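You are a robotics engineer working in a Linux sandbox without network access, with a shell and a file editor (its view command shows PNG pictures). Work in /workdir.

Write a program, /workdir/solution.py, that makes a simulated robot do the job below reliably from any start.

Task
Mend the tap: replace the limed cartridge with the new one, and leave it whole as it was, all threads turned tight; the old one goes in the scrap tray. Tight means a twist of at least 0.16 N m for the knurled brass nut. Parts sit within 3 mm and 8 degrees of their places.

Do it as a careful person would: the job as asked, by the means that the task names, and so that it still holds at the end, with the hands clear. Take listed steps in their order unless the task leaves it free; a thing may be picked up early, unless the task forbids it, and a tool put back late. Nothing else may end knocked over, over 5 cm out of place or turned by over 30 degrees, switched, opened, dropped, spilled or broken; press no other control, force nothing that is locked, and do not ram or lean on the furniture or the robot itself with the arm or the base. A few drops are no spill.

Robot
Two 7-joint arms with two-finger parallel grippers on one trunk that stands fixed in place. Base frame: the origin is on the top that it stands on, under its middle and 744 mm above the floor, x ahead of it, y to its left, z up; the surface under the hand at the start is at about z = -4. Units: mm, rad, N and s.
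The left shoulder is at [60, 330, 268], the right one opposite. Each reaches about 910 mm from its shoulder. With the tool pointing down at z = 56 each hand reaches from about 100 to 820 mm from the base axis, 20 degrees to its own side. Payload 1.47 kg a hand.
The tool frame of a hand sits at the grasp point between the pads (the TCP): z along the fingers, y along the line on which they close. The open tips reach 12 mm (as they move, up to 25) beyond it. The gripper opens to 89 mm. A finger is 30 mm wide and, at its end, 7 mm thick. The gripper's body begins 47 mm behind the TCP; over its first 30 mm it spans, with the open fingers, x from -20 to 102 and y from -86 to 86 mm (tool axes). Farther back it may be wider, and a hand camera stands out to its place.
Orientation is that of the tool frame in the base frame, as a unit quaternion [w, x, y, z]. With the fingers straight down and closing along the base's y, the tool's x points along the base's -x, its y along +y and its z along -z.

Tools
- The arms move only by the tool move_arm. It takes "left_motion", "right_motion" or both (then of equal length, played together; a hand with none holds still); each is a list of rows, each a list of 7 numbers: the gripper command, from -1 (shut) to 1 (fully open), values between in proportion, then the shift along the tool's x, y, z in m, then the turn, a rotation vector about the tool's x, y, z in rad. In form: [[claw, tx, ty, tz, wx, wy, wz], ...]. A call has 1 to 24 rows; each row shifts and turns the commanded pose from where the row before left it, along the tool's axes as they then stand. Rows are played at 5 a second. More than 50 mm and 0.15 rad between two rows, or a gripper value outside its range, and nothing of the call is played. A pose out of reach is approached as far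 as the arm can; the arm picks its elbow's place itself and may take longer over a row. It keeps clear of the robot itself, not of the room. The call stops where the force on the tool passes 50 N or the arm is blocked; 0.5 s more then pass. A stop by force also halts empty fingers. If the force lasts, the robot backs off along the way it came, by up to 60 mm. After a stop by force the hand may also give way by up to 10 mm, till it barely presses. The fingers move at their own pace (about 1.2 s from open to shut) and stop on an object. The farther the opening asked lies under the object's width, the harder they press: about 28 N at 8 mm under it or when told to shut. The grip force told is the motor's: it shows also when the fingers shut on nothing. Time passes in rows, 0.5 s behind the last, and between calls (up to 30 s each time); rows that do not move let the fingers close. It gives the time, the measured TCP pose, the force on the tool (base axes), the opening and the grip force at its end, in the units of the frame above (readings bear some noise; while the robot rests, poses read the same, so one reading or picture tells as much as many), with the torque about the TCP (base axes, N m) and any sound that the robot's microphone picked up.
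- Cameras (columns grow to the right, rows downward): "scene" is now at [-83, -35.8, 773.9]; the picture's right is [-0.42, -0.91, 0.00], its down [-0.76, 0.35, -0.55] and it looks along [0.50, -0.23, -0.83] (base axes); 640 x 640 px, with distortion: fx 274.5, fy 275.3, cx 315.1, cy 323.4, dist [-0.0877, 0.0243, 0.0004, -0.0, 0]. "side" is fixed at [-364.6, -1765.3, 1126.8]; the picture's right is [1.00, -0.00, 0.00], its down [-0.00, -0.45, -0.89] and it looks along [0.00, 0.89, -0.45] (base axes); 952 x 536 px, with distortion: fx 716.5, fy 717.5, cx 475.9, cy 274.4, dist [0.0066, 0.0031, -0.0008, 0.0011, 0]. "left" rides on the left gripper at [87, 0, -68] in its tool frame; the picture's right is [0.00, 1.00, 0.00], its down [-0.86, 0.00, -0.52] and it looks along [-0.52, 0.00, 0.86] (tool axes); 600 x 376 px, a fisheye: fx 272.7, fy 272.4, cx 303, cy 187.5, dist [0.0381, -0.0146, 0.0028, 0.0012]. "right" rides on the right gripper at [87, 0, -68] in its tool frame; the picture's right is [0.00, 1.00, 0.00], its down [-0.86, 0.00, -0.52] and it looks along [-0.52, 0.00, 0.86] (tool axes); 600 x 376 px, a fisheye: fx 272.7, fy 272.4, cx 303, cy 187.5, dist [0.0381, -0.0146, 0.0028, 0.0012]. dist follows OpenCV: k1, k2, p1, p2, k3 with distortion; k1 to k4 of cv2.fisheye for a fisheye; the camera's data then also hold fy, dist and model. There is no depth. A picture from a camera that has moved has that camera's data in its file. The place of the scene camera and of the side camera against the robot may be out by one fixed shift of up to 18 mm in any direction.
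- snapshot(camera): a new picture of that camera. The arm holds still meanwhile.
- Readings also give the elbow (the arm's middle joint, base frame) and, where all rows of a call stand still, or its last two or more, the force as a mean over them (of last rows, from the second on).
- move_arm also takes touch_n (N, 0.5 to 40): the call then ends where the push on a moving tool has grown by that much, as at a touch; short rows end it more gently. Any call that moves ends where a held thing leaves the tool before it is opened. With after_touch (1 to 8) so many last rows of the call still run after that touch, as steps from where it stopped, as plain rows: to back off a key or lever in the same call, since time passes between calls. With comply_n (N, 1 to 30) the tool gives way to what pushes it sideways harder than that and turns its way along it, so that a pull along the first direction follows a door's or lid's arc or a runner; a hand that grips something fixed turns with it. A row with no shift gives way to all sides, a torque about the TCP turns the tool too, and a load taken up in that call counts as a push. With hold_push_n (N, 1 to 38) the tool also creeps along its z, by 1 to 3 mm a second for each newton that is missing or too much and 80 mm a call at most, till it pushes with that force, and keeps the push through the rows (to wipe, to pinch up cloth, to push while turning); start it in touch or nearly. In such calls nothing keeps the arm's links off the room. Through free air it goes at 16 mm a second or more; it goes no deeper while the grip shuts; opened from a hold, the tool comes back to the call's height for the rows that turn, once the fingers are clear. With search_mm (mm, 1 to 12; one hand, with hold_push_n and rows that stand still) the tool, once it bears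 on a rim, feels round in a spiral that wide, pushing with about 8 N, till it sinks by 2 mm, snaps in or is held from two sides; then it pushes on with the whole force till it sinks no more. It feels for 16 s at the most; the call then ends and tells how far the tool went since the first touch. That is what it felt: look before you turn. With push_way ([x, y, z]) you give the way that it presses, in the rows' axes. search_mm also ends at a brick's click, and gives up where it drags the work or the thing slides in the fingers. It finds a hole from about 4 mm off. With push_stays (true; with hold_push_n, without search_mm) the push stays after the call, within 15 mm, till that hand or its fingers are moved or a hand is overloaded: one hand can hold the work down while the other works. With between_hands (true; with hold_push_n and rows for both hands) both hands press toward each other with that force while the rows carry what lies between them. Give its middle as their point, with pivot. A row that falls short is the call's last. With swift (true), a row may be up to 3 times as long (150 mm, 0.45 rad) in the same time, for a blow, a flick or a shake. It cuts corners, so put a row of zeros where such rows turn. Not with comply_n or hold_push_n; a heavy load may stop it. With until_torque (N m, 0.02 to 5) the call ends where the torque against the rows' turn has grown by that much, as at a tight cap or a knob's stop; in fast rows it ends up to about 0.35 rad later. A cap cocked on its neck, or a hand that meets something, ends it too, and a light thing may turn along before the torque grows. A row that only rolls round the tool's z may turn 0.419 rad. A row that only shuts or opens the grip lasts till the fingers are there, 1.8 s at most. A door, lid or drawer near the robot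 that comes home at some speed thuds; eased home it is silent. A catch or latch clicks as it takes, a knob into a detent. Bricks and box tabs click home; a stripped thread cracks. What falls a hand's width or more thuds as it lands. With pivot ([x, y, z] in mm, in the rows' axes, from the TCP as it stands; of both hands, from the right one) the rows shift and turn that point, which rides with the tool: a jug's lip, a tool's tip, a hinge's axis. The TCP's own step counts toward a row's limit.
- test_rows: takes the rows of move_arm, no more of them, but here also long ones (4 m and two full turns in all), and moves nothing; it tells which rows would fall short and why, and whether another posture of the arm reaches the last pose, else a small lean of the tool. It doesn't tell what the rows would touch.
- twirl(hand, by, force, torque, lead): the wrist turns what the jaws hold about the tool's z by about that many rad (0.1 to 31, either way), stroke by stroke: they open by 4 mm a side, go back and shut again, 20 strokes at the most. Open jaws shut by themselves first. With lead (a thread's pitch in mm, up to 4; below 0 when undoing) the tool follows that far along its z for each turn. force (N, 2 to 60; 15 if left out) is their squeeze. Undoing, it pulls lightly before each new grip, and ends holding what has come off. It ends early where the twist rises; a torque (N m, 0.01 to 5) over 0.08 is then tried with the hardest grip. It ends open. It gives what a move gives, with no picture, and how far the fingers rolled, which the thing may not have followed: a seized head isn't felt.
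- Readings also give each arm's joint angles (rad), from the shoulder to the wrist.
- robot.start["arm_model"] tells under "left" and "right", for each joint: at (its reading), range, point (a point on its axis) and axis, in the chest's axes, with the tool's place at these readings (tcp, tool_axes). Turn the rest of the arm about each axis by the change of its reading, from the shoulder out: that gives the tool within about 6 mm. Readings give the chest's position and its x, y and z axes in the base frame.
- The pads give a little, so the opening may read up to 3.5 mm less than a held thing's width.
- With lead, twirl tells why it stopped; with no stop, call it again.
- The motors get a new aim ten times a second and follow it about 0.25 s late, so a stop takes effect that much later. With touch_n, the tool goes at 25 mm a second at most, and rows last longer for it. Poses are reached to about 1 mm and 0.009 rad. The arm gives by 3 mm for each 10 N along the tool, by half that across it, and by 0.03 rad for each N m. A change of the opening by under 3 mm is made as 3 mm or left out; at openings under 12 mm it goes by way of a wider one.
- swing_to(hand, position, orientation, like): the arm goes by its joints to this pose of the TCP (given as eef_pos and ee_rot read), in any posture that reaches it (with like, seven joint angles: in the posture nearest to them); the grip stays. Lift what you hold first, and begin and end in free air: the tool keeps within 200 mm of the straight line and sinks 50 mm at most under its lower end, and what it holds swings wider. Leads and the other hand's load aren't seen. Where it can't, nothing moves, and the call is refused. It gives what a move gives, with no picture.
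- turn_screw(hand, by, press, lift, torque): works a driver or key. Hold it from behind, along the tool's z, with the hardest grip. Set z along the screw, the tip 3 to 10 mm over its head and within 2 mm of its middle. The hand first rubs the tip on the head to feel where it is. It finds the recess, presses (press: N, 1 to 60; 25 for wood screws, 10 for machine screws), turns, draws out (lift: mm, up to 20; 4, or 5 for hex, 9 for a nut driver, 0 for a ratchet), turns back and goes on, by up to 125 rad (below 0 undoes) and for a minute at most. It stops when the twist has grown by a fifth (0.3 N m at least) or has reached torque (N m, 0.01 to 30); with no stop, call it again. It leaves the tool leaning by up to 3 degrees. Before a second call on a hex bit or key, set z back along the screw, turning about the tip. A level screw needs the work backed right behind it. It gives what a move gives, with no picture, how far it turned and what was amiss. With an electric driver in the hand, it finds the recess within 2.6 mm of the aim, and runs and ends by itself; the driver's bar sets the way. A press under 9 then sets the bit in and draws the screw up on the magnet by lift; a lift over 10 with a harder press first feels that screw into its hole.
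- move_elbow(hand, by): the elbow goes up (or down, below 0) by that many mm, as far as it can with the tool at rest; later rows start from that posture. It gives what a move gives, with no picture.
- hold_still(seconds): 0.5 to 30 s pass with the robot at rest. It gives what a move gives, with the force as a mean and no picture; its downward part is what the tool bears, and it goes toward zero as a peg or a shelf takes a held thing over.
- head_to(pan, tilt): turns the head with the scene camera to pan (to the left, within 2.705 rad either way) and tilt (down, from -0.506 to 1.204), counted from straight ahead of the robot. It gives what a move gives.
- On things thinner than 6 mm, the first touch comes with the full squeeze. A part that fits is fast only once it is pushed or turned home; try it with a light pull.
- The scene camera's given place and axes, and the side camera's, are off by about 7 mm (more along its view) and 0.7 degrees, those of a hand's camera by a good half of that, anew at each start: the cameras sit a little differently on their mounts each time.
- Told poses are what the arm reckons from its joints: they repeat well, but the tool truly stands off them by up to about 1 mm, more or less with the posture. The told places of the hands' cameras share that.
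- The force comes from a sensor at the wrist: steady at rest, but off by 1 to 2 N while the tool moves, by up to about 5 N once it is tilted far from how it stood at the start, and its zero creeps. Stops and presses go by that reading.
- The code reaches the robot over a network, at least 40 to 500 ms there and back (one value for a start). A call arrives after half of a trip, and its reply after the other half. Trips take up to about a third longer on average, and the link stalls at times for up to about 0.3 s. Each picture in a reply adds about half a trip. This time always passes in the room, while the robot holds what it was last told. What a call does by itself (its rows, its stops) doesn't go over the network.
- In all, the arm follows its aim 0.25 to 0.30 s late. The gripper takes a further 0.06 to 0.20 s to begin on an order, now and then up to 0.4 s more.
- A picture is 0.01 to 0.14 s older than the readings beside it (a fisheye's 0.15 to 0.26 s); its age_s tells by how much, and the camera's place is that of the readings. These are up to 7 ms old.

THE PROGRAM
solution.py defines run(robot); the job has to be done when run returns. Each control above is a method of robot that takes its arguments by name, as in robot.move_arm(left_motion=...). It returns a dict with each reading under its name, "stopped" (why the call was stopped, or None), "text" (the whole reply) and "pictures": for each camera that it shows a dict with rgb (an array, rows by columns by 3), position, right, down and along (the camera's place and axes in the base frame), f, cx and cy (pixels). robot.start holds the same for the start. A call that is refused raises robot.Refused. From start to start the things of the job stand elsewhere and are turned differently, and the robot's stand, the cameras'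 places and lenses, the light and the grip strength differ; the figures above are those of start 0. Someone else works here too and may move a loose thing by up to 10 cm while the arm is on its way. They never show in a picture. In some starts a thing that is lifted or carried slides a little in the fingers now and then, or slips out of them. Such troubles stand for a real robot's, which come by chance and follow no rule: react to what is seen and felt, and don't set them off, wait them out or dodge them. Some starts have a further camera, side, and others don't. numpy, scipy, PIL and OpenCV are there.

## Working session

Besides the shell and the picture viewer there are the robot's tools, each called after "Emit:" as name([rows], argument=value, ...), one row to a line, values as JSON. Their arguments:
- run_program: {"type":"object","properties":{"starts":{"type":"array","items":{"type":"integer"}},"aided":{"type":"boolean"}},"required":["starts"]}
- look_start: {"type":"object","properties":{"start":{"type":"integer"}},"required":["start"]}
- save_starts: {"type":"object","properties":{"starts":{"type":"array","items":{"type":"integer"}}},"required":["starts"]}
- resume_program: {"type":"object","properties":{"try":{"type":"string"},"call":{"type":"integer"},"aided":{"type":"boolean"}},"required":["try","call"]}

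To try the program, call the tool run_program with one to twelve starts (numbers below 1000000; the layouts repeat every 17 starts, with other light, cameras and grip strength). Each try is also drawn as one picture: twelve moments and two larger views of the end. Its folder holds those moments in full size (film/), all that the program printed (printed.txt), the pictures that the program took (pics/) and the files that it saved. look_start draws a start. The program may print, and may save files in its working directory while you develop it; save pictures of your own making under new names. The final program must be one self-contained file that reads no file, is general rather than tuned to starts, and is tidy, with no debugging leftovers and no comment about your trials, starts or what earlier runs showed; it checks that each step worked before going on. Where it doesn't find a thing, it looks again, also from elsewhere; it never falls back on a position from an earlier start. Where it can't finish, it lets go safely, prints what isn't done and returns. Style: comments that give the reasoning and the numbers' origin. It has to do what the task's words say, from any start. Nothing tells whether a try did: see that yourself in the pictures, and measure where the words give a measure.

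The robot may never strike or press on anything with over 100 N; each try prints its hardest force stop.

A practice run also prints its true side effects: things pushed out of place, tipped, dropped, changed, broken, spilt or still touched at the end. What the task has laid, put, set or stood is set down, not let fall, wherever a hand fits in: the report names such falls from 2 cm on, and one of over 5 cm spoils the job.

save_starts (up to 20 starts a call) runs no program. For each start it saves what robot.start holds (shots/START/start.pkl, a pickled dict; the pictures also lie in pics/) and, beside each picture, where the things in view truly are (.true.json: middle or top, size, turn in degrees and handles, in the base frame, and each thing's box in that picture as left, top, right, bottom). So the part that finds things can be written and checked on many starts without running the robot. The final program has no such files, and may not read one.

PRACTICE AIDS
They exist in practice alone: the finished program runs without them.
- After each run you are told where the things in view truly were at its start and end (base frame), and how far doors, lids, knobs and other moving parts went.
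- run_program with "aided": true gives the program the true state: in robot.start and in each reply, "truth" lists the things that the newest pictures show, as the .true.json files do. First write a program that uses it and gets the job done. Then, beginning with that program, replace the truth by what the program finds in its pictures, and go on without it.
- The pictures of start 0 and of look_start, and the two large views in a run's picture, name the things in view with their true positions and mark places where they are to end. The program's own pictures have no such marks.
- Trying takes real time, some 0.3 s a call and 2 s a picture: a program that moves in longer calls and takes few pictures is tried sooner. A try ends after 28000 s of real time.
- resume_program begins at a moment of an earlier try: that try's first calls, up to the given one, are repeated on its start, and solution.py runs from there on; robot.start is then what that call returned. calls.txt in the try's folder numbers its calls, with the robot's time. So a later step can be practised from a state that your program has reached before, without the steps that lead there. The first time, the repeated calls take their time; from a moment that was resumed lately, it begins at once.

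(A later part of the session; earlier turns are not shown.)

Emit:
run_program(starts=[61,62,63,64,65,66,67,76], aided=true)

```text
start 61: the program ran to its end; ended at 2158 s after 1071 calls; force stops 1, the hardest at 50 N; side effects: none; picture: runs/047_start61/film.png
truly, at the start (base frame, mm): new cartridge middle [321.0, -57.0, 47.0], turned 17.0 degrees; chrome tap cover middle [233.0, -93.0, 100.0], turned -86.0 degrees; black tap lever middle [203.0, -95.0, 140.0], turned -86.0 degrees; scrap tray top [259.0, -255.0, 12.0], turned -88.0 degrees; tap leaflet middle [532.0, -151.0, 128.0], turned -83.0 degrees; basin tap body middle [208.0, -95.0, 50.0], turned -86.0 degrees; red t-shirt middle [231.0, -715.0, 27.0], its own corners (two of the hem, then the upper outer ends) [[152.0, -725.0, -3.0], [223.0, -712.0, -3.0], [286.0, -810.0, -3.0], [171.0, -642.0, -3.0]], the middle of its top edge [316.0, -732.0, 0.0], 21% lying open; tap work board middle [242.0, -93.0, 9.0], turned -86.0 degrees; scrap tray middle [259.0, -255.0, 20.0], turned -88.0 degrees
truly, at the end (base frame, mm): new cartridge middle [233.0, -93.0, 107.0], turned -115.0 degrees; chrome tap cover middle [233.0, -93.0, 100.0], turned -151.0 degrees; black tap lever middle [204.0, -95.0, 140.0], turned -85.0 degrees; limed cartridge middle [260.0, -253.0, 51.0], turned 121.0 degrees; scrap tray top [259.0, -255.0, 12.0], turned -88.0 degrees; scrap tray middle [259.0, -255.0, 20.0], turned -88.0 degrees; basin tap body middle [208.0, -95.0, 50.0], turned -87.0 degrees; tap leaflet middle [532.0, -151.0, 128.0], turned -83.0 degrees; tap work board middle [243.0, -92.0, 9.0], turned -86.0 degrees; steamer tank lid middle [275.0, 811.0, 210.0], turned to -0.0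 degrees (shut 0.0, open 115.0); facial steamer middle [294.0, 813.0, 225.0], turned -86.0 degrees; water jug middle [70.0, 718.0, 168.0], turned -66.0 degrees; facial steamer cord middle [417.0, 768.0, 115.0]
truly, parts that move: steamer tank lid turns from 0 (shut) to 115 (open) degrees: -0 at the start, -0 to -0 on the way, -0 at the end

start 62: the program ran to its end; ended at 1172 s after 636 calls; force stops 0; side effects: tp limed was dropped, not set down; picture: runs/047_start62/film.png
truly, at the start (base frame, mm): new cartridge middle [404.0, -210.0, 47.0], turned -160.0 degrees; chrome tap cover middle [288.0, -34.0, 100.0], turned -82.0 degrees; black tap lever middle [259.0, -38.0, 140.0], turned -82.0 degrees; scrap tray top [260.0, -205.0, 11.0], turned -82.0 degrees; scrap tray middle [260.0, -205.0, 20.0], turned -82.0 degrees; basin tap body middle [264.0, -38.0, 49.0], turned -82.0 degrees; tap leaflet middle [565.0, 73.0, 128.0], turned -87.0 degrees; tap work board middle [298.0, -33.0, 8.0], turned -82.0 degrees
truly, at the end (base frame, mm): new cartridge middle [289.0, -34.0, 107.0], turned -96.0 degrees; chrome tap cover middle [289.0, -34.0, 100.0], turned -47.0 degrees; black tap lever middle [259.0, -38.0, 140.0], turned -82.0 degrees; limed cartridge middle [258.0, -204.0, 26.0], turned 118.0 degrees; scrap tray top [257.0, -207.0, 11.0], turned -84.0 degrees; scrap tray middle [257.0, -207.0, 20.0], turned -84.0 degrees; basin tap body middle [264.0, -38.0, 49.0], turned -82.0 degrees; tap work board middle [298.0, -33.0, 8.0], turned -82.0 degrees

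start 63: the program ran to its end; ended at 852 s after 445 calls; force stops 0; side effects: none; picture: runs/047_start63/film.png
truly, at the start (base frame, mm): new cartridge middle [430.0, -216.0, 43.0], turned 82.0 degrees; chrome tap cover middle [303.0, -129.0, 96.0], turned -98.0 degrees; black tap lever middle [273.0, -124.0, 136.0], turned -98.0 degrees; scrap tray top [229.0, -285.0, 7.0], turned -98.0 degrees; basin tap body middle [278.0, -125.0, 45.0], turned -98.0 degrees; tap work board middle [313.0, -130.0, 4.0], turned -98.0 degrees; scrap tray middle [229.0, -285.0, 16.0], turned -98.0 degrees; tap leaflet middle [581.0, -182.0, 124.0], turned -95.0 degrees; red t-shirt middle [172.0, -737.0, 23.0], its own corners (two of the hem, then the upper outer ends) [[93.0, -730.0, -7.0], [166.0, -732.0, -7.0], [207.0, -841.0, -8.0], [129.0, -653.0, -8.0]], the middle of its top edge [252.0, -771.0, -4.0], 21% lying open
truly, at the end (base frame, mm): new cartridge middle [303.0, -128.0, 103.0], turned 38.0 degrees; chrome tap cover middle [303.0, -128.0, 96.0], turned 121.0 degrees; black tap lever middle [274.0, -124.0, 136.0], turned -99.0 degrees; limed cartridge middle [220.0, -290.0, 47.0], turned 124.0 degrees; scrap tray top [230.0, -285.0, 7.0], turned -98.0 degrees; scrap tray middle [230.0, -285.0, 16.0], turned -98.0 degrees; basin tap body middle [278.0, -125.0, 45.0], turned -98.0 degrees; tap work board middle [313.0, -130.0, 4.0], turned -98.0 degrees; water jug middle [312.0, 699.0, 164.0], turned -78.0 degrees; tap leaflet middle [581.0, -182.0, 124.0], turned -95.0 degrees; steamer tank lid middle [532.0, 748.0, 206.0], turned to -0.0 degrees (shut 0.0, open 115.0); facial steamer middle [551.0, 745.0, 220.0], turned -98.0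 degrees
truly, parts that move: steamer tank lid turns from 0 (shut) to 115 (open) degrees: -0 at the start, -0 to -0 on the way, -0 at the end

start 64: the program ran to its end; ended at 1063 s after 572 calls; force stops 0; side effects: none; picture: runs/047_start64/film.png
truly, at the start (base frame, mm): new cartridge middle [345.0, -184.0, 45.0], turned 82.0 degrees; chrome tap cover middle [257.0, -84.0, 98.0], turned -85.0 degrees; black tap lever middle [228.0, -87.0, 138.0], turned -85.0 degrees; scrap tray top [248.0, -228.0, 10.0], turned 21.0 degrees; basin tap body middle [233.0, -86.0, 48.0], turned -85.0 degrees; tap leaflet middle [540.0, -80.0, 127.0], turned -88.0 degrees; tap work board middle [267.0, -84.0, 7.0], turned -85.0 degrees
truly, at the end (base frame, mm): new cartridge middle [257.0, -84.0, 105.0], turned 81.0 degrees; chrome tap cover middle [257.0, -84.0, 98.0], turned -97.0 degrees; black tap lever middle [228.0, -87.0, 138.0], turned -85.0 degrees; limed cartridge middle [250.0, -224.0, 49.0], turned 137.0 degrees; scrap tray top [248.0, -227.0, 10.0], turned 21.0 degrees; scrap tray middle [248.0, -227.0, 19.0], turned 21.0 degrees; basin tap body middle [233.0, -86.0, 48.0], turned -86.0 degrees; tap work board middle [268.0, -83.0, 7.0], turned -85.0 degrees; tap leaflet middle [543.0, -80.0, 127.0], turned -88.0 degrees; steamer tank lid middle [287.0, 821.0, 209.0], turned to -0.0 degrees (shut 0.0, open 115.0); facial steamer plug middle [491.0, 787.0, 209.0], turned -85.0 degrees; water jug middle [83.0, 724.0, 167.0], turned -65.0 degrees; facial steamer middle [306.0, 822.0, 223.0], turned -85.0 degrees
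truly, parts that move: steamer tank lid turns from 0 (shut) to 115 (open) degrees: -0 at the start, -0 to -0 on the way, -0 at the end

start 65: the program ran to its end; ended at 951 s after 499 calls; force stops 0; side effects: none; picture: runs/047_start65/film.png
truly, at the start (base frame, mm): new cartridge middle [368.0, 18.0, 49.0], turned 176.0 degrees; chrome tap cover middle [377.0, 167.0, 102.0], turned -137.0 degrees; black tap lever middle [357.0, 189.0, 142.0], turned -137.0 degrees; scrap tray top [251.0, 66.0, 13.0], turned -10.0 degrees; basin tap body middle [361.0, 186.0, 51.0], turned -137.0 degrees; tap leaflet middle [553.0, -47.0, 130.0], turned -140.0 degrees; tap work board middle [384.0, 160.0, 10.0], turned -137.0 degrees; scrap tray middle [251.0, 66.0, 22.0], turned -10.0 degrees
truly, at the end (base frame, mm): new cartridge middle [378.0, 167.0, 109.0], turned 125.0 degrees; chrome tap cover middle [377.0, 168.0, 102.0], turned 160.0 degrees; black tap lever middle [357.0, 189.0, 142.0], turned -137.0 degrees; limed cartridge middle [251.0, 64.0, 53.0], turned 82.0 degrees; scrap tray top [251.0, 66.0, 13.0], turned -10.0 degrees; scrap tray middle [251.0, 66.0, 22.0], turned -10.0 degrees; basin tap body middle [361.0, 186.0, 51.0], turned -138.0 degrees; tap work board middle [384.0, 160.0, 10.0], turned -137.0 degrees; tap leaflet middle [553.0, -47.0, 130.0], turned -140.0 degrees

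start 66: the program ran to its end; ended at 1030 s after 549 calls; force stops 0; side effects: none; picture: runs/047_start66/film.png
truly, at the start (base frame, mm): new cartridge middle [509.0, 227.0, 43.0], turned -102.0 degrees; chrome tap cover middle [415.0, 200.0, 96.0], turned -140.0 degrees; black tap lever middle [396.0, 223.0, 136.0], turned -140.0 degrees; scrap tray top [256.0, 133.0, 7.0], turned -140.0 degrees; tap leaflet middle [533.0, -46.0, 124.0], turned -143.0 degrees; basin tap body middle [399.0, 219.0, 45.0], turned -140.0 degrees; tap work board middle [422.0, 192.0, 4.0], turned -140.0 degrees; scrap tray middle [256.0, 133.0, 16.0], turned -140.0 degrees
truly, at the end (base frame, mm): new cartridge middle [415.0, 200.0, 103.0], turned 22.0 degrees; chrome tap cover middle [415.0, 200.0, 96.0], turned -158.0 degrees; black tap lever middle [397.0, 223.0, 136.0], turned -141.0 degrees; limed cartridge middle [262.0, 129.0, 47.0], turned 53.0 degrees; scrap tray top [256.0, 135.0, 7.0], turned -140.0 degrees; scrap tray middle [256.0, 135.0, 16.0], turned -140.0 degrees; basin tap body middle [399.0, 219.0, 45.0], turned -140.0 degrees; tap work board middle [422.0, 192.0, 4.0], turned -140.0 degrees; tap leaflet middle [536.0, -50.0, 124.0], turned -144.0 degrees

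start 67: the program ran to its end; ended at 2288 s after 1252 calls; force stops 0; side effects: none; picture: runs/047_start67/film.png
truly, at the start (base frame, mm): new cartridge middle [323.0, -279.0, 48.0], turned -176.0 degrees; chrome tap cover middle [247.0, -83.0, 101.0], turned -89.0 degrees; black tap lever middle [217.0, -83.0, 142.0], turned -89.0 degrees; limed cartridge middle [247.0, -83.0, 108.0], turned -89.0 degrees; scrap tray top [212.0, -233.0, 13.0], turned -55.0 degrees; red t-shirt middle [217.0, -704.0, 29.0], its own corners (two of the hem, then the upper outer ends) [[138.0, -710.0, -1.0], [210.0, -700.0, -1.0], [269.0, -801.0, -2.0], [161.0, -628.0, -2.0]], the middle of its top edge [301.0, -725.0, 2.0], 21% lying open; basin tap body middle [222.0, -83.0, 51.0], turned -89.0 degrees; tap work board middle [257.0, -82.0, 10.0], turned -89.0 degrees; tap leaflet middle [526.0, -190.0, 130.0], turned -89.0 degrees
truly, at the end (base frame, mm): new cartridge middle [247.0, -82.0, 113.0], turned 4.0 degrees; red pressure ring middle [278.0, 148.0, 15.0], turned -107.0 degrees; knurled brass nut middle [167.0, 92.0, 27.0], turned 92.0 degrees; chrome tap cover middle [330.0, -200.0, 31.0], turned -23.0 degrees; black tap lever middle [265.0, 59.0, 18.0], turned -87.0 degrees; limed cartridge middle [221.0, -236.0, 28.0], turned -150.0 degrees; scrap tray top [213.0, -236.0, 13.0], turned -55.0 degrees; basin tap body middle [224.0, -86.0, 55.0], turned -86.0 degrees; tap work board middle [257.0, -84.0, 10.0], turned -89.0 degrees; scrap tray middle [213.0, -236.0, 22.0], turned -55.0 degrees; tap leaflet middle [526.0, -190.0, 130.0], turned -89.0 degrees; steamer tank lid middle [329.0, 819.0, 212.0], turned to -0.0 degrees (shut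 0.0, open 115.0); water jug middle [120.0, 735.0, 170.0], turned -69.0 degrees; facial steamer plug middle [531.0, 773.0, 212.0], turned -89.0 degrees; facial steamer middle [348.0, 820.0, 226.0], turned -89.0 degrees
truly, parts that move: steamer tank lid turns from 0 (shut) to 115 (open) degrees: -0 at the start, -0 to -0 on the way, -0 at the end

start 76: the program ran to its end; ended at 799 s after 456 calls; force stops 0; side effects: tp limed was dropped, not set down; picture: runs/047_start76/film.png
truly, at the start (base frame, mm): new cartridge middle [389.0, -303.0, 50.0], turned -137.0 degrees; chrome tap cover middle [268.0, -191.0, 103.0], turned -91.0 degrees; black tap lever middle [239.0, -191.0, 143.0], turned -91.0 degrees; scrap tray top [216.0, -355.0, 15.0], turned -91.0 degrees; tap leaflet middle [572.0, -84.0, 131.0], turned -92.0 degrees; basin tap body middle [244.0, -191.0, 53.0], turned -91.0 degrees; tap work board middle [278.0, -191.0, 12.0], turned -91.0 degrees; scrap tray middle [216.0, -355.0, 23.0], turned -91.0 degrees
truly, at the end (base frame, mm): new cartridge middle [268.0, -192.0, 110.0], turned -171.0 degrees; chrome tap cover middle [268.0, -192.0, 103.0], turned -100.0 degrees; black tap lever middle [239.0, -191.0, 143.0], turned -90.0 degrees; limed cartridge middle [218.0, -325.0, 54.0], turned 119.0 degrees; scrap tray top [216.0, -355.0, 15.0], turned -91.0 degrees; scrap tray middle [216.0, -355.0, 23.0], turned -91.0 degrees; basin tap body middle [243.0, -191.0, 53.0], turned -91.0 degrees; water jug middle [172.0, 630.0, 171.0], turned -71.0 degrees; tap work board middle [278.0, -191.0, 12.0], turned -91.0 degrees; facial steamer middle [403.0, 707.0, 228.0], turned -91.0 degrees; facial steamer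 plug middle [585.0, 654.0, 214.0], turned -91.0 degrees; facial steamer cord middle [522.0, 652.0, 118.0]; tap leaflet middle [572.0, -84.0, 131.0], turned -92.0 degrees
truly, parts that move: steamer switch turns from 0 (shut) to 16 (open) degrees: -0 at the start, -0 to -0 on the way, -0 at the end; steamer tank lid turns from 0 (shut) to 115 (open) degrees: -0 at the start, -0 to -0 on the way, -0 at the end
```

```bash
cd /workdir; ls; cat dev/ev.sh; cat dev/build.sh; dev/ev.sh 047_start67 | tail -80
```

```text
dev
dump.py
pics
runs
shots
solution.py
start0
#!/bin/bash
# events of a try
grep -v '^$' /workdir/runs/$1/printed.txt | grep -E '^(INJECT|Trying|SIGHT|Stopped|Going|RETRY not|The tap|Trace)' | grep -v 'slipped in the' | sed -E 's/ \[[^]]*\] tilt/ tilt/; s/, /,/g; s/\.0([],])/\1/g; s/Trying again: //; s/ cartridge//; s/merit //; s/SIGHT/  s/' | cut -c1-130 | tail -n +3
#!/bin/bash
cd /workdir
if [ "$1" = final ]; then cat dev/p0.py dev/p1a.py dev/p1b.py dev/p2.py dev/p3.py | grep -v '#D$' > solution.py
else cat dev/p0.py dev/p1a.py dev/p1b.py dev/p2.py dev/p3.py dev/dbg.py "$@" > solution.py; fi
python -c "import solution; solution.Bench()"; python -m pyflakes solution.py 2>/dev/null; wc -l solution.py
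INJECT lever [17,140,134]
  s lever pic 11 0.74 tilt 13 err [-0.4,0.1,0.4] truetilt 13 dyaw 0.5
INJECT cover [30,120,198]
  s cover pic 15 0.54 tilt 90 err [-0.7,-0.7,-1] truetilt 90
  s cover pic 19 0.56 tilt 90 err [-1.9,-0.3,-1] truetilt 90
  s cover pic 24 0.67 tilt 90 err [1.2,0.4,0] truetilt 90
  s cover pic 29 0.83 tilt 0 err [0.9,-0.2,0.5] truetilt 0
the ring does not come off the tap.
  s ring pic 34 0.65 tilt 0 err [-0.4,0.2,1] truetilt 2
INJECT ring [21,218,132]
  s ring pic 39 0.87 tilt 0 err [0.9,-0,0] truetilt 0
INJECT limed [-8,-43,155]
  s limed pic 43 0.62 tilt 91 err [0.1,0.3,0.4] truetilt 92
  s limed pic 49 0.80 tilt 90 err [-0.8,-0.6,0] truetilt 90
the new sits 3.5 mm off its place.
  s new pic 55 0.56 tilt 0 err [-0.3,-0.2,2.5] truetilt 3
the new sits 4.2 mm off its place.
  s new pic 59 0.58 tilt 0 err [-0.5,0.4,1.4] truetilt 2
INJECT new [0,0,173]
  s new pic 63 0.74 tilt 82 err [0.1,-0.5,1.8] truetilt 82
  s new pic 68 0.79 tilt 0 err [0.8,0,0.7] truetilt 0
the new sits 4.3 mm off its place.
  s new pic 74 0.55 tilt 0 err [0.1,-0.2,3.4] truetilt 3
the new sits 4.2 mm off its place.
  s new pic 78 0.57 tilt 0 err [-0.4,-0.4,1] truetilt 2
the new sits 3.5 mm off its place.
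  s new pic 82 0.56 tilt 0 err [-0.2,-0.6,2.4] truetilt 3
the new sits 4.2 mm off its place.
  s new pic 86 0.57 tilt 0 err [-0.7,-0.1,1.3] truetilt 2
the new sits 3.7 mm off its place.
  s new pic 90 0.56 tilt 0 err [-0.6,0.3,1] truetilt 2
the new sits 4.0 mm off its place.
  s new pic 94 0.56 tilt 0 err [-0.5,0.6,1.1] truetilt 2
the new sits 4.0 mm off its place.
  s new pic 98 0.56 tilt 0 err [-0.2,-0.6,1.8] truetilt 2
the new sits 4.3 mm off its place.
  s new pic 102 0.56 tilt 0 err [0.1,-0.5,2.3] truetilt 2
the new sits 4.2 mm off its place.
  s new pic 106 0.57 tilt 0 err [0.3,0.4,1.4] truetilt 2
the new sits 4.3 mm off its place.
  s new pic 110 0.56 tilt 0 err [0,-0.3,2.5] truetilt 3
Stopped: the new sits 3.9 mm off its place.
```

```bash
cd /workdir; wc -l dev/p*.py; cat dev/p3.py
```

```text
  319 dev/p0.py
  171 dev/p1a.py
  205 dev/p1b.py
  326 dev/p2.py
  662 dev/p3.py
 1683 total
# ---------------------------------------------------------------- the job

LEAD = 2.0           # of the nut's thread
STROKE = 4.4         # of the wrist's last joint, which ends at 3.05 rad either way
TIGHT = 0.26         # N m: well over the 0.16 asked for, and under the 0.3 that undoing takes


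class Job:
    def __init__(self, robot):
        self.rig, self.bench = Rig(robot), Bench()
        self.hand, self.other = Hand(self.rig, "left"), Hand(self.rig, "right")
        self.mount = np.zeros(6)   # how the working hand's camera is off its told pose
        self.gains = None          # that take out its colour cast
        self.lever_way = None      # where the lever pointed at the start
        self.rescues = []          # poses in which a fallen part was reached for
        self.missed = []           # things that a look did not show at their places
        self.lost = set()          # things that a whole search did not show

    # ------------------------------------------------------------ moving about

    def rest(self, hand):
        """Ahead of its own shoulder the hand is clear of the work and of the room beside it."""
        pos = np.array([310.0, 430.0 * hand.sign, 380.0])
        hand.go(pos, down(hand.easy_yaw(pos) + np.clip(hand.twist(), -2.2, 2.2)), within=40)

    def over_tap(self, height):
        return self.bench.tap + UP * height

    def tap_axes(self, twist):
        return down(self.hand.easy_yaw(self.bench.tap) + twist)

    def lever_axes(self):
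        """Tool axes over the tap with the jaws beside the lever's arm."""
        twist = wrap(self.bench.lever.way - self.hand.easy_yaw(self.bench.tap))
        return self.tap_axes(min(twist, wrap(twist + np.pi), key=abs))

    def way_over(self, pos, axes):
        """Poses that lead straight up and then across to over a place, with all above the tap."""
        hand, bench = self.hand, self.bench
        # Turned while it leans far, the tool would wind up the wrist; so it goes across upright.
        first, last = (down(yaw_of(end)) if end[2, 2] > -0.88 else end for end in (hand.axes, axes))
        points = np.vstack([hand_points(hand.opening)] + ([hand.load_points()] if hand.load else []))
        hanging = -min((points @ frame[2]).min() for frame in (hand.axes, first, last, axes))
        tap_top = hand.load.meets if hand.load in (bench.limed, bench.new) else STEM_TOP
        perched = [part.points[:, 2].max() for part in bench.things if part.at is not None]
        clearance = 28 if hand.load else 14   # a load may slide down by the length of the pads
        height = max([bench.tap[2] + tap_top] + perched) + clearance + hanging
        here, there = (flat(end) + UP * max(height, end[2]) for end in (hand.pos, pos))
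        way = [(hand.pos, hand.axes), (here, hand.axes), (here, first), (there, last), (there, axes)]
        return [pose for before, pose in zip(way, way[1:-1])
                if min(apart(before, pose), apart(pose, way[-1])) > 3] + way[-1:]

    def go_over(self, pos, axes, within=5.0):
        """With a load at half pace, so that it wouldn't fly far if it slipped."""
        hand = self.hand
        *way, end = self.way_over(pos, axes)
        pace = 25 if hand.load else 45
        for pose in way:
            hand.go(*pose, step=0.6 * pace, within=max(within, 5))
        hand.play(hand.rows([end], pace))
        if hand.wound_up():
            self.unwind(end, pace)
        if apart((hand.pos, hand.axes), end) > within:
            hand.go(*end, step=pace, within=within)

    def unwind(self, pose, pace):
        """A detour along the board: a wound-up arm falls short, and its low elbow may sweep the leaflet."""
        hand, (pos, axes) = self.hand, pose
        print('UNWIND', hand.read("joint angles"), hand.pos) #D
        upright, height = down(yaw_of(axes)), self.bench.local(pos)[2] + 20
        spots = self.bench.place([[0, left, height] for left in range(-300, 301, 20)])
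        hand.go(min(spots, key=lambda spot: abs(hand.span(spot) - UPRIGHT) + 0.1 * norm(spot - pos)),
                upright, pace, within=40)
        with suppress(Trouble):   # if the swing is refused, the job goes on as it is
            hand.unwind()
        print('UNWOUND', hand.read("joint angles"), hand.pos) #D
        hand.go(pos, upright, pace, within=40)

    def reachable(self, poses, complaint, failed=()):
        """The first of the poses that the arm can get to and away from, and is near none that failed."""
        for pose in poses:
            pos, axes = pose[:2]
            back = pos - axes[:, 2] * 70
            in_and_out = [(point, axes) for point in (pos, back, back + UP * 110)]
            if all(apart(pose, old) > 11 for old in failed):
                if self.hand.can_reach(self.way_over(pos, axes) + in_and_out):
                    return pose
                failed = [*failed, pose]
        raise Trouble(complaint)

    # ------------------------------------------------------------ looking

    def look(self):
        hand = self.hand
        solids = finger_points(hand.opening) + ([hand.load_points()] if hand.load else [])
        in_front = [hand.pos + points @ hand.axes.T for points in solids]
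        return View(self.rig.picture(hand.side), self.mount, in_front, self.gains)

    def look_from(self, point, twist):
        """A view with the hand as near a point as its reach allows."""
        hand = self.hand
        span = hand.span(point)
        point = point + level(hand.easy_yaw(point)) * (span - np.clip(span, NEAR - 20, FAR - 40))
        if not hand.load:
            hand.grip(OPEN)
        self.go_over(point, down(hand.easy_yaw(point) + twist), within=40)
        return self.look()

    def look_around(self, point):
        """Views of a point from four sides, with the hand over the board, clear of leaflet and trunk."""
        bench = self.bench
        # Closer over a part on the tap, the arm's error of 1 mm would set the views at odds.
        height = np.clip(bench.local(point)[2] + 130, 195, 250) if bench.on_tap(point) else 195
        point = bench.place(np.clip(bench.local(point), [-70, -200, height], [110, 200, height]))
        side = np.copysign(1, self.hand.twist())
        return [self.look_from(point, side * twist) for twist in (2.0, 0.7, -0.6, -1.9)]

    def locate_tap(self):
        """Calibrate the camera on the mat; the lever then shows the tap's axis and its front."""
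        bench, lever = self.bench, self.bench.lever
        self.gains = mat_gains(bench.bare, bench.tap, bench.facing)
        for view in bench.bare:
            view.balance(self.gains)
        bench.tap, facing, self.mount, fitted = calibrate(bench.bare, bench.tap, bench.facing)
        merit, lever.at, lever.axes = bench.spot_on_tap(bench.bare, lever, reach=TAP_OFF + 5)
        print('CAL', bench.tap, facing, self.mount, fitted, merit, lever.at) #D
        bench.tap[:2] = lever.at[:2]
        bench.facing = facing if np.cos(lever.way - facing) < 0 else facing + np.pi
        return fitted > 250 and merit > CONFIRMED   # about 600 points of the rim are in view

    def measure_tap(self):
        """Choose the hand, and let it see and feel where the tap is. False if it isn't there."""
        bench = self.bench
        ends = bench.place([[0, -170, 0], [0, 170, 0]])
        self.hand, self.other = sorted((self.hand, self.other), key=lambda hand: hand.span(ends).max())
        hand = self.hand
        self.rest(self.other)
        # Only views from different places and heights tell a turn of the camera on its mount
        # from a shift, and from a turn of the board.
        side = np.copysign(1, hand.twist())
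        bench.bare = [self.look_from(bench.place([0, left, height]), side * twist) for left, height, twist
                      in ((0, 330, 2.0), (0, 205, 0.7), (140, 280, 0.2), (-140, 280, -0.6), (0, 205, -1.9))]
        if not self.locate_tap():
            return False
        # They can't tell its height on the mount from the board's: that takes a touch on the lever.
        hand.grip(0)
        top = bench.lever.height + tip_reach(0)
        hand.go(bench.lever.at + UP * (top + 30), self.lever_axes())
        felt = hand.touch_down(55)
        bench.tap[2] = hand.pos[2] - top - bench.lever.seat
        hand.shift(UP * (14 if felt else 55))
        return felt and self.locate_tap()

    def survey(self):
        """Find the mat by the head's camera, at need with arms aside and head turned; then all else."""
        bench, views = self.bench, []
        for pan in (None, 0.0, 0.7, -0.7):
            if pan is not None:
                self.rest(self.hand)
                self.rest(self.other)
                self.rig.do("head_to", pan=pan, tilt=0.95)
            views.append(View(self.rig.picture("scene")))
            green_share, bench.tap, bench.facing = find_mat(views)
            if green_share > 0.55 and self.measure_tap():
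                break
        else:
            raise Trouble("the tap is not to be seen on its board")
        self.lever_way = bench.lever.way
        for part in (bench.lever, bench.cover, bench.nut, bench.ring, bench.limed):
            part.at = self.over_tap(part.seat)
        for thing in (bench.tray, bench.new):
            if not self.recognise(thing, bench.bare, bench.tap):
                self.find(thing, bench.tap)

    def recognise(self, thing, views, around):
        merit, foot, axes = self.bench.sighting(views, thing, around)
        self.hand.seen('SIGHT', thing, merit, foot, axes) #D
        # A thing that stands out nowhere is partly hidden, so the next search asks for less.
        seen = merit > ((SEEN + CONFIRMED) / 2 if thing in self.lost else SEEN)
        if seen:
            thing.at, thing.axes = foot, axes
        return seen

    def find(self, thing, around):
        """Seek a thing around a point, then from both ends of the board; from afar, look again closely."""
        for point in (around, *self.bench.place([[0, 170, 0], [0, -170, 0]])):
            if self.recognise(thing, self.look_around(point), point):
                near = norm(flat(thing.at - point)) < 90
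                if near or self.recognise(thing, self.look_around(thing.at), thing.at):
                    self.lost.discard(thing)
                    return
        self.lost.add(thing)
        raise Trouble(f"the {thing.name} is nowhere to be seen")

    def still_there(self, thing, view):
        """Whether a loose thing lies about as it did; if so, its place is brought up to date."""
        merit, foot, axes = self.bench.spot([view], thing, thing.axes, thing.middle, reach=8, swing=0.3)
        self.hand.seen('still', thing, merit, foot, axes) #D
        # Chrome that mirrors the mat is faint in a single view, so less is asked after each miss.
        if merit < CONFIRMED * 0.8 ** self.missed.count(thing):
            self.missed.append(thing)
            return False
        thing.at, thing.axes = foot, axes
        return True

    def way_is_free(self, view, points):
        """Whether the mat is bare under points; if not, something was moved, and all is looked at anew."""
        bench = self.bench
        if bench.is_bare(view, points):
            return True
        print('RETRY not bare') #D
        here = self.hand.pos
        views = self.look_around(here)
        for thing in bench.things:
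            # Things are moved by 100 mm at most.
            if thing.at is not None and not bench.on_tap(thing.at) and norm(flat(thing.at - here)) < 200:
                self.recognise(thing, views, here)
        return False

    # ------------------------------------------------------------ taking off the tap

    def seize(self, part, axes, height=None):
        """Grip a part on the tap. Giving way then centres the hand along the jaws' line."""
        hand = self.hand
        pos = self.over_tap(self.bench.local(part.at)[2] + part.hold if height is None else height)
        if abs(hand.opening - part.gape) > 4:
            hand.grip(part.gape)
        if norm(hand.pos - pos) > 25:
            self.go_over(self.over_tap(182), axes)
        elif norm(hand.axes - axes) > 0.1:
            hand.go(hand.pos, axes)
        hand.creep(pos, axes)
        hand.tare()
        hand.take(part, part.width)
        hand.relax()
        jaws = flat(hand.axes[:, 1])
        self.bench.tap += jaws * ((hand.pos - self.bench.tap) @ jaws)

    def pop_off(self, part):
        """The lever and the cover snap on and let go at a pull just under the tap's weight."""
        hand = self.hand
        if part is self.bench.lever:
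            self.seize(part, self.lever_axes())
        else:
            # Two grips at right angles tell the tap's axis by feel, better than the camera does.
            side = np.copysign(1, hand.twist())
            self.seize(part, self.tap_axes(side * 1.2))
            hand.release()
            self.seize(part, self.tap_axes(side * (1.2 - np.pi / 2)))
        hand.shift(UP * 9)   # past the snap, with the arm's give
        hand.say('POP', part, 'body') #D

    def unscrew(self, nut):
        """Its thread is three turns long, which takes five strokes."""
        hand = self.hand
        rise = LEAD * STROKE / (2 * np.pi)
        for stroke in range(9):
            self.seize(nut, self.tap_axes(-STROKE / 2), nut.seat + nut.hold + min(stroke * rise, 6))
            hand.roll(STROKE, rise)
            # A trial lift takes 5 N on the thread and only the nut's weight off it.
            hand.shift(UP * 3)
            hand.say('stroke', nut) #D
            if hand.force[2] > -2.5:
                hand.shift(UP * 3)
                if hand.force[2] > -2.5:
                    return
            hand.relax()
            hand.release()
            hand.roll(-STROKE)
        raise Trouble("the nut does not come off its thread")

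    def twist_out(self, cartridge):
        """Its seal holds more than the tap weighs, but slides at a light pull while it is turned."""
        hand = self.hand
        # First half way, which bares more of its body for the grip that carries it.
        for goal in (cartridge.seat + 10, cartridge.meets + 3):
            if hand.load:
                hand.release()
            foot = self.bench.local(cartridge.at)[2]
            tips = max(foot + cartridge.tips, cartridge.meets + 2)   # over the tap's neck
            self.seize(cartridge, self.tap_axes(-1.8), tips + tip_reach(cartridge.width))
            end, way = hand.pos[2] + goal - foot, 1
            for _ in range(30):
                if hand.pos[2] > end:
                    break
                way = -np.sign(hand.twist()) if abs(hand.twist()) > 1.7 else way
                # The rise keeps the pull at 11 N; the tap weighs 14 N or more.
                hand.roll(0.5 * way, np.clip(0.4 * (hand.force[2] + 11), -2, 3), step=0.17)
                hand.say('twist', cartridge, 'body') #D
            else:
                raise Trouble(f"the {cartridge.name} does not come out")
< truncated lines 298-342 >
...         f"there is no room on the mat for the {part.name}")
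            bench.used.append(flat(pos) + UP * bench.tap[2])
            self.go_over(pos, axes)
            points = np.vstack([hand.load_points(), *finger_points(part.gape)])
            if last_choice or self.way_is_free(self.look(), pos + points @ axes.T):
                break
        self.set_down(pos, axes)

    def tray_pose(self):
        """The tool's pose for setting its load in the tray; at the ends of the arm's reach it leans."""
        hand, tray = self.hand, self.bench.tray.at
        span, out = hand.span(tray), hand.easy_yaw(tray) + np.pi
        nearer = np.clip(np.clip(span, NEAR + 30, FAR - 30) - span, -9, 9)
        # The wrist is about 330 mm over the load's foot.
        axes = down(out + np.pi, np.arcsin((span + nearer - np.clip(span + nearer, NEAR, FAR)) / 330))
        return hand.pos_to_set(tray + level(out) * nearer + UP * 4, axes), axes

    def scrap(self, part):
        bench = self.bench
        self.go_over(*self.tray_pose())
        if not self.still_there(bench.tray, self.look()):
            self.find(bench.tray, bench.tray.at)
        self.go_over(*self.tray_pose())
        self.set_down(*self.tray_pose())
        part.axes = part.rests[0]
        if not self.seen_scrapped():
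            raise Trouble(f"the {part.name} is not in the tray")

    def put_away(self, part):
        (self.scrap if part is self.bench.limed else self.park)(part)

    def seen_scrapped(self):
        """Look whether the limed cartridge is in the tray; either of them may have been moved."""
        bench = self.bench
        view = self.look_from(bench.tray.at + UP * 200, 0)
        for thing in (bench.tray, bench.limed):
            if not self.still_there(thing, view):
                self.find(thing, thing.at)
        return self.scrapped(bench.limed)

    def grip_yaws(self, part):
        """Yaws for gripping a standing part: if there is room, two at right angles, which centre it."""
        hand, bench = self.hand, self.bench
        if part is bench.lever:
            def ease(side):
                twists = wrap(side + np.array([part.way - hand.easy_yaw(part.at),
                                               self.lever_way - hand.easy_yaw(bench.tap)]))
                return min(bench.grip_room(part, part.at, [part.way + side])[0], 8) - 8 * abs(twists).max()
            return [part.way + max((0, np.pi), key=ease)]
        yaws = hand.yaws(part.at)
        rooms = bench.grip_room(part, part.at, yaws)
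        pairs = np.minimum(rooms[:-8], rooms[8:])
        best = np.argmax(np.minimum(pairs, 25) - 0.1 * abs(np.arange(15) - 7))
        return [yaws[best], yaws[best + 8]] if pairs[best] > 4 else [yaws[np.argmax(rooms)]]

    def pick_up(self, part):
        """Grip a standing part as it is to go on, after a look from above and one at the last moment."""
        hand = self.hand
        tip = turn(np.cross(UP, part.axes[:, 2]))
        fingers = np.vstack(finger_points(part.gape)) - UP * part.hold
        for looked_anew in (False, True):
            axes = tip @ down(self.grip_yaws(part)[0])
            hand.grip(part.gape)
            self.go_over(part.at, axes)
            view = self.look()
            if not self.still_there(part, view):
                raise Trouble(f"the {part.name} is not where it was")
            if looked_anew or self.way_is_free(view, part.at + fingers @ axes.T):
                break
        hand.creep(part.at - axes[:, 2] * (part.height + tip_reach(part.gape) + 25), axes)
        if not self.still_there(part, self.look()):
            raise Trouble(f"the {part.name} is not where it was")
        pos = part.at - axes[:, 2] * part.hold
        for yaw in self.grip_yaws(part):
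            if hand.load:
                hand.release()
            axes = tip @ down(yaw)
            hand.go(pos + axes[:, 2] * ((hand.pos - pos) @ axes[:, 2]), axes)
            hand.creep(pos, axes)
            hand.take(part, part.width)

    def rescue(self, part):
        """Move a fallen part to a free place, and turn it toward upright as far as one grip can."""
        hand = self.hand
        pos, axes, width = self.reachable(self.bench.rescue_poses(hand, part),
                                          f"the hand can't get at the {part.name}", self.rescues)
        self.rescues.append((pos, axes))
        hand.grip(width + GAPE)
        self.go_over(pos, axes)
        hand.creep(pos, axes)
        hand.tare()
        hand.take(part, width)
        hand.relax()
        self.lift_clear()
        self.put_away(part)

    # ------------------------------------------------------------ putting on the tap

    def ease_in(self, limit, spin=0.0):
        """Push in small steps and give way sideways, up to a force. True if the part went on."""
        hand = self.hand
        start = hand.pos[2]
        for _ in range(14):
            if hand.force[2] > limit or hand.pos[2] < start - 4:
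                break
            push = flat(hand.force) * hand.GIVE - UP * 1.3
            hand.play([hand.row(hand.axes.T @ push, UP * spin)])
            hand.say('  ease') #D
        return hand.pos[2] < start - 4

    def feed_on(self, part, axes):
        """Lower a part onto the tap till it rests near its seat; where it catches, try beside."""
        hand = self.hand
        home = self.over_tap(part.seat + part.hold)
        self.go_over(home, axes, within=1.0)
        hand.say('over', part) #D
        hand.touch_down(hand.pos[2] - self.over_tap(part.meets + 8 + part.hold)[2], step=3)
        # The parts have about 1 mm of play, so these cover 3 mm to all sides.
        around = [level(angle) * radius for radius, count in ((1.3, 4), (2.5, 8))
                  for angle in np.arange(count) * 2 * np.pi / count]
        for offset in [np.zeros(3)] + around:
            hand.go(flat(home + axes @ offset) + UP * hand.pos[2], axes, within=0.5)
            hand.tare()
            for _ in range(4):
                hand.shift(UP * (home[2] - 2 - hand.pos[2]), 1.2, touch_n=2.5)
                hand.say(f'TOUCH {part.name} gap {hand.pos[2] - home[2]:.1f} off {offset.round(1)}', part) #D
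                # Seal, thread and snaps begin within 13 mm of the seat; rims are 19 mm or more over it.
                if hand.pos[2] < home[2] + 13:
                    return
                if part is self.bench.new:   # its seal takes a firm push and a turn
                    if self.ease_in(12, 0.1):
                        return
                    break
                if not self.ease_in(4):
                    break
            hand.relax()
            hand.shift(UP * 2.5)
        raise Trouble(f"the {part.name} does not go onto the tap")

    def press_home(self, part):
        """Let go, press on the part's top with the fingertips, and tell by the height if it is home."""
        hand = self.hand
        hand.relax()
        hand.release()
        home = self.over_tap(part.seat + part.height + tip_reach(part.straddle))
        above = 32 if part is self.bench.new else 14   # more than it may still stand proud
        hand.go(home + UP * above, step=15, within=0.8)
        hand.grip(part.straddle)
        if not hand.touch_down(above + 4):
            raise Trouble(f"the {part.name} is not to be felt on the tap")
        for _ in range(30):
            if hand.force[2] > part.push - 1 or "snap" in self.rig.reading["text"]:
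                break
            hand.shift(flat(hand.force) * 0.1 - UP * min(2.5, 0.4 * (part.push - hand.force[2]) + 0.3))
        proud = hand.pos[2] - home[2]
        hand.say(f'HOME {part.name} {proud:.1f}', part) #D
        hand.relax()
        hand.go(self.over_tap(190), step=20)
        if not -4 < proud < 2:   # 3 mm are allowed, less 1 mm for the arm's error
            raise Trouble(f"the {part.name} sits {proud:.1f} mm off its place")

    def screw_on(self, nut):
        """Long strokes till it turns stiffly, then small steps till the wrist reads the twist for tight."""
        hand = self.hand
        rise = LEAD * STROKE / (2 * np.pi)
        for stroke in range(1, 10):
            hand.shift(-UP * 1.0)
            stiff = not hand.roll(-STROKE, -rise, step=0.2, until_torque=0.12)
            hand.say('screw', nut) #D
            hand.release()
            if stiff:
                break
            hand.roll(STROKE)
            self.seize(nut, self.tap_axes(STROKE / 2), nut.seat + nut.hold + max(6.5 - stroke * rise, 0))
        self.seize(nut, self.tap_axes(max(hand.twist(), -1.0)), nut.seat + nut.hold)
        zero = hand.read("moment")[2]
        for _ in range(30):
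            hand.roll(-0.04)
            hand.say('tighten', nut) #D
            if hand.read("moment")[2] - zero >= TIGHT:
                return
        raise Trouble("the nut does not come tight")

    def aim_lever(self):
        """Its round hub turns a little in the grip; shut on its flat arm, the jaws set it straight."""
        hand, lever = self.hand, self.bench.lever
        hand.relax()
        hand.release()
        # The arm is 15 mm wide and begins 14 mm over the foot; 55 mm out, the fingers are past the hub.
        hand.creep(self.over_tap(lever.seat + 12 + tip_reach(15)) + level(self.lever_way) * 55, hand.axes)
        hand.take(lever, 15)

    def check_lever(self):
        lever = self.bench.lever
        self.hand.grip(OPEN)
        merit, lever.at, lever.axes = self.bench.spot_on_tap([self.look()], lever)
        self.hand.seen('AIM', lever, merit, lever.at, lever.axes); print('AIMED', np.degrees(wrap(lever.way - self.lever_way))) #D
        # Five of the eight degrees allowed; the rest is for the camera's error and the tap's play.
        if abs(wrap(lever.way - self.lever_way)) > np.radians(5):
            raise Trouble("the lever does not point as it did")

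    def put_on(self, part):
        bench = self.bench
        if part is bench.lever:
            axes = down(yaw_of(turn(UP * self.lever_way) @ self.hand.grasp[1].T))
        else:
            axes = self.tap_axes(STROKE / 2 if part is bench.nut else np.clip(self.hand.twist(), -0.6, 1.5))
        self.feed_on(part, axes)
        if part is bench.nut:
            self.screw_on(part)
        elif part is bench.lever:
            self.aim_lever()
        self.press_home(part)
        if part is bench.lever:
            self.check_lever()

    # ------------------------------------------------------------ the steps, and making good

    def let_go(self):
        """After a step has failed: park what the hand still carries, open it and take it up."""
        hand = self.hand
        # Fingers that lost their part take a second to shut.
        self.rig.do("hold_still", seconds=1.5)
        if hand.load and hand.opening < 6:
            hand.release()
        if hand.load:
            # The part may have slid down in the fingers, so it is taken to hang lower from now on.
            foot, held, _ = hand.grasp
            hand.grasp = (foot - 12 * hand.axes[2], held, hand.opening)
            if self.bench.on_tap(hand.pos):
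                self.lift_clear()
            self.put_away(hand.load)
        hand.grip(hand.opening + 8)
        self.go_over(hand.pos, down(yaw_of(hand.axes)), within=40)

    def at_hand(self, part):
        """Whether a part is straight on the tap, or stands free on the mat with room to grip it."""
        bench, upright = self.bench, part.axes[2, 2]   # a cosine; a loose lever's is 0.97
        if bench.on_tap(part.at):
            return upright > 0.99 and norm(flat(part.at - bench.tap)) < 7
        return (upright > 0.9 and bench.lies_free(part, part.points, 3)
                and bench.grip_room(part, part.at, self.grip_yaws(part)).min() > 2)

    def recover(self, part):
        """Find out where a part is, and stand it up on the mat unless it is at hand or done with."""
        self.let_go()
        for _ in range(5):
            self.find(part, part.at)
            if self.scrapped(part) or self.at_hand(part):
                return
            self.rescue(part)
        raise Trouble(f"the {part.name} does not stand up")

    def scrapped(self, part):
        return part is self.bench.limed and self.bench.in_tray(part.points).all()

    def move(self, part, deliver, tries=14):
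        """Take a part from wherever it is and deliver it; if that goes wrong, make good and start over."""
        for number in range(tries):
            try:
                if number:
                    self.recover(part)
                loose = not self.bench.on_tap(part.at)
                if self.scrapped(part) or loose and deliver == self.park:
                    return
                (self.pick_up if loose else self.take_off)(part)
                return deliver(part)
            except Trouble as trouble:
                if number == tries - 1:
                    raise
                print(f"Trying again: {trouble}.")
                self.hand.say('RETRY', part) #D

    def take_out_limed(self):
        limed = self.bench.limed
        try:
            self.move(limed, self.scrap)
        except Trouble as trouble:
            # With the old cartridge out but astray, the tap can still be made whole.
            if self.hand.load or self.bench.on_tap(limed.at):
                raise
            print(f"Going on although {trouble}.")

    def tidy_up(self):
        if not self.seen_scrapped():
            self.recover(self.bench.limed)
            self.move(self.bench.limed, self.scrap)

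    def steps(self):
        bench = self.bench
        outer = [bench.lever, bench.cover, bench.nut, bench.ring]
        return {"find the tap": self.survey,
                **{f"take off the {part.name}": partial(self.move, part, self.park) for part in outer},
                "take out the limed cartridge": self.take_out_limed,
                **{f"put on the {part.name}": partial(self.move, part, self.put_on)
                   for part in [bench.new] + outer[::-1]},
                "see that the limed cartridge is in the tray": self.tidy_up}

    def withdraw(self):
        """Whatever the hand still holds is lowered till it bears, and the hand goes up clear."""
        hand = self.hand
        part, hand.load = hand.load, None
        if part and hand.opening > 6:
            hand.touch_down(250, step=3)
        hand.grip(hand.opening + GAPE)
        hand.go(flat(hand.pos) + UP * max(hand.pos[2], 300), within=60)


def succeeds(step):
    try:
        step()
    except Trouble as trouble:
        print(f"Stopped: {trouble}.")
        return False
    return True


def run(robot):
    job = Job(robot)
    steps = job.steps()
    undone = list(dropwhile(lambda name: succeeds(steps[name]), steps))
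    succeeds(job.withdraw)
    if undone:
        print("Not done:", ", ".join(undone))
    else:
        print("The tap is mended and whole, and the limed cartridge is in the scrap tray.")
    print('\n'*3000) #D
```

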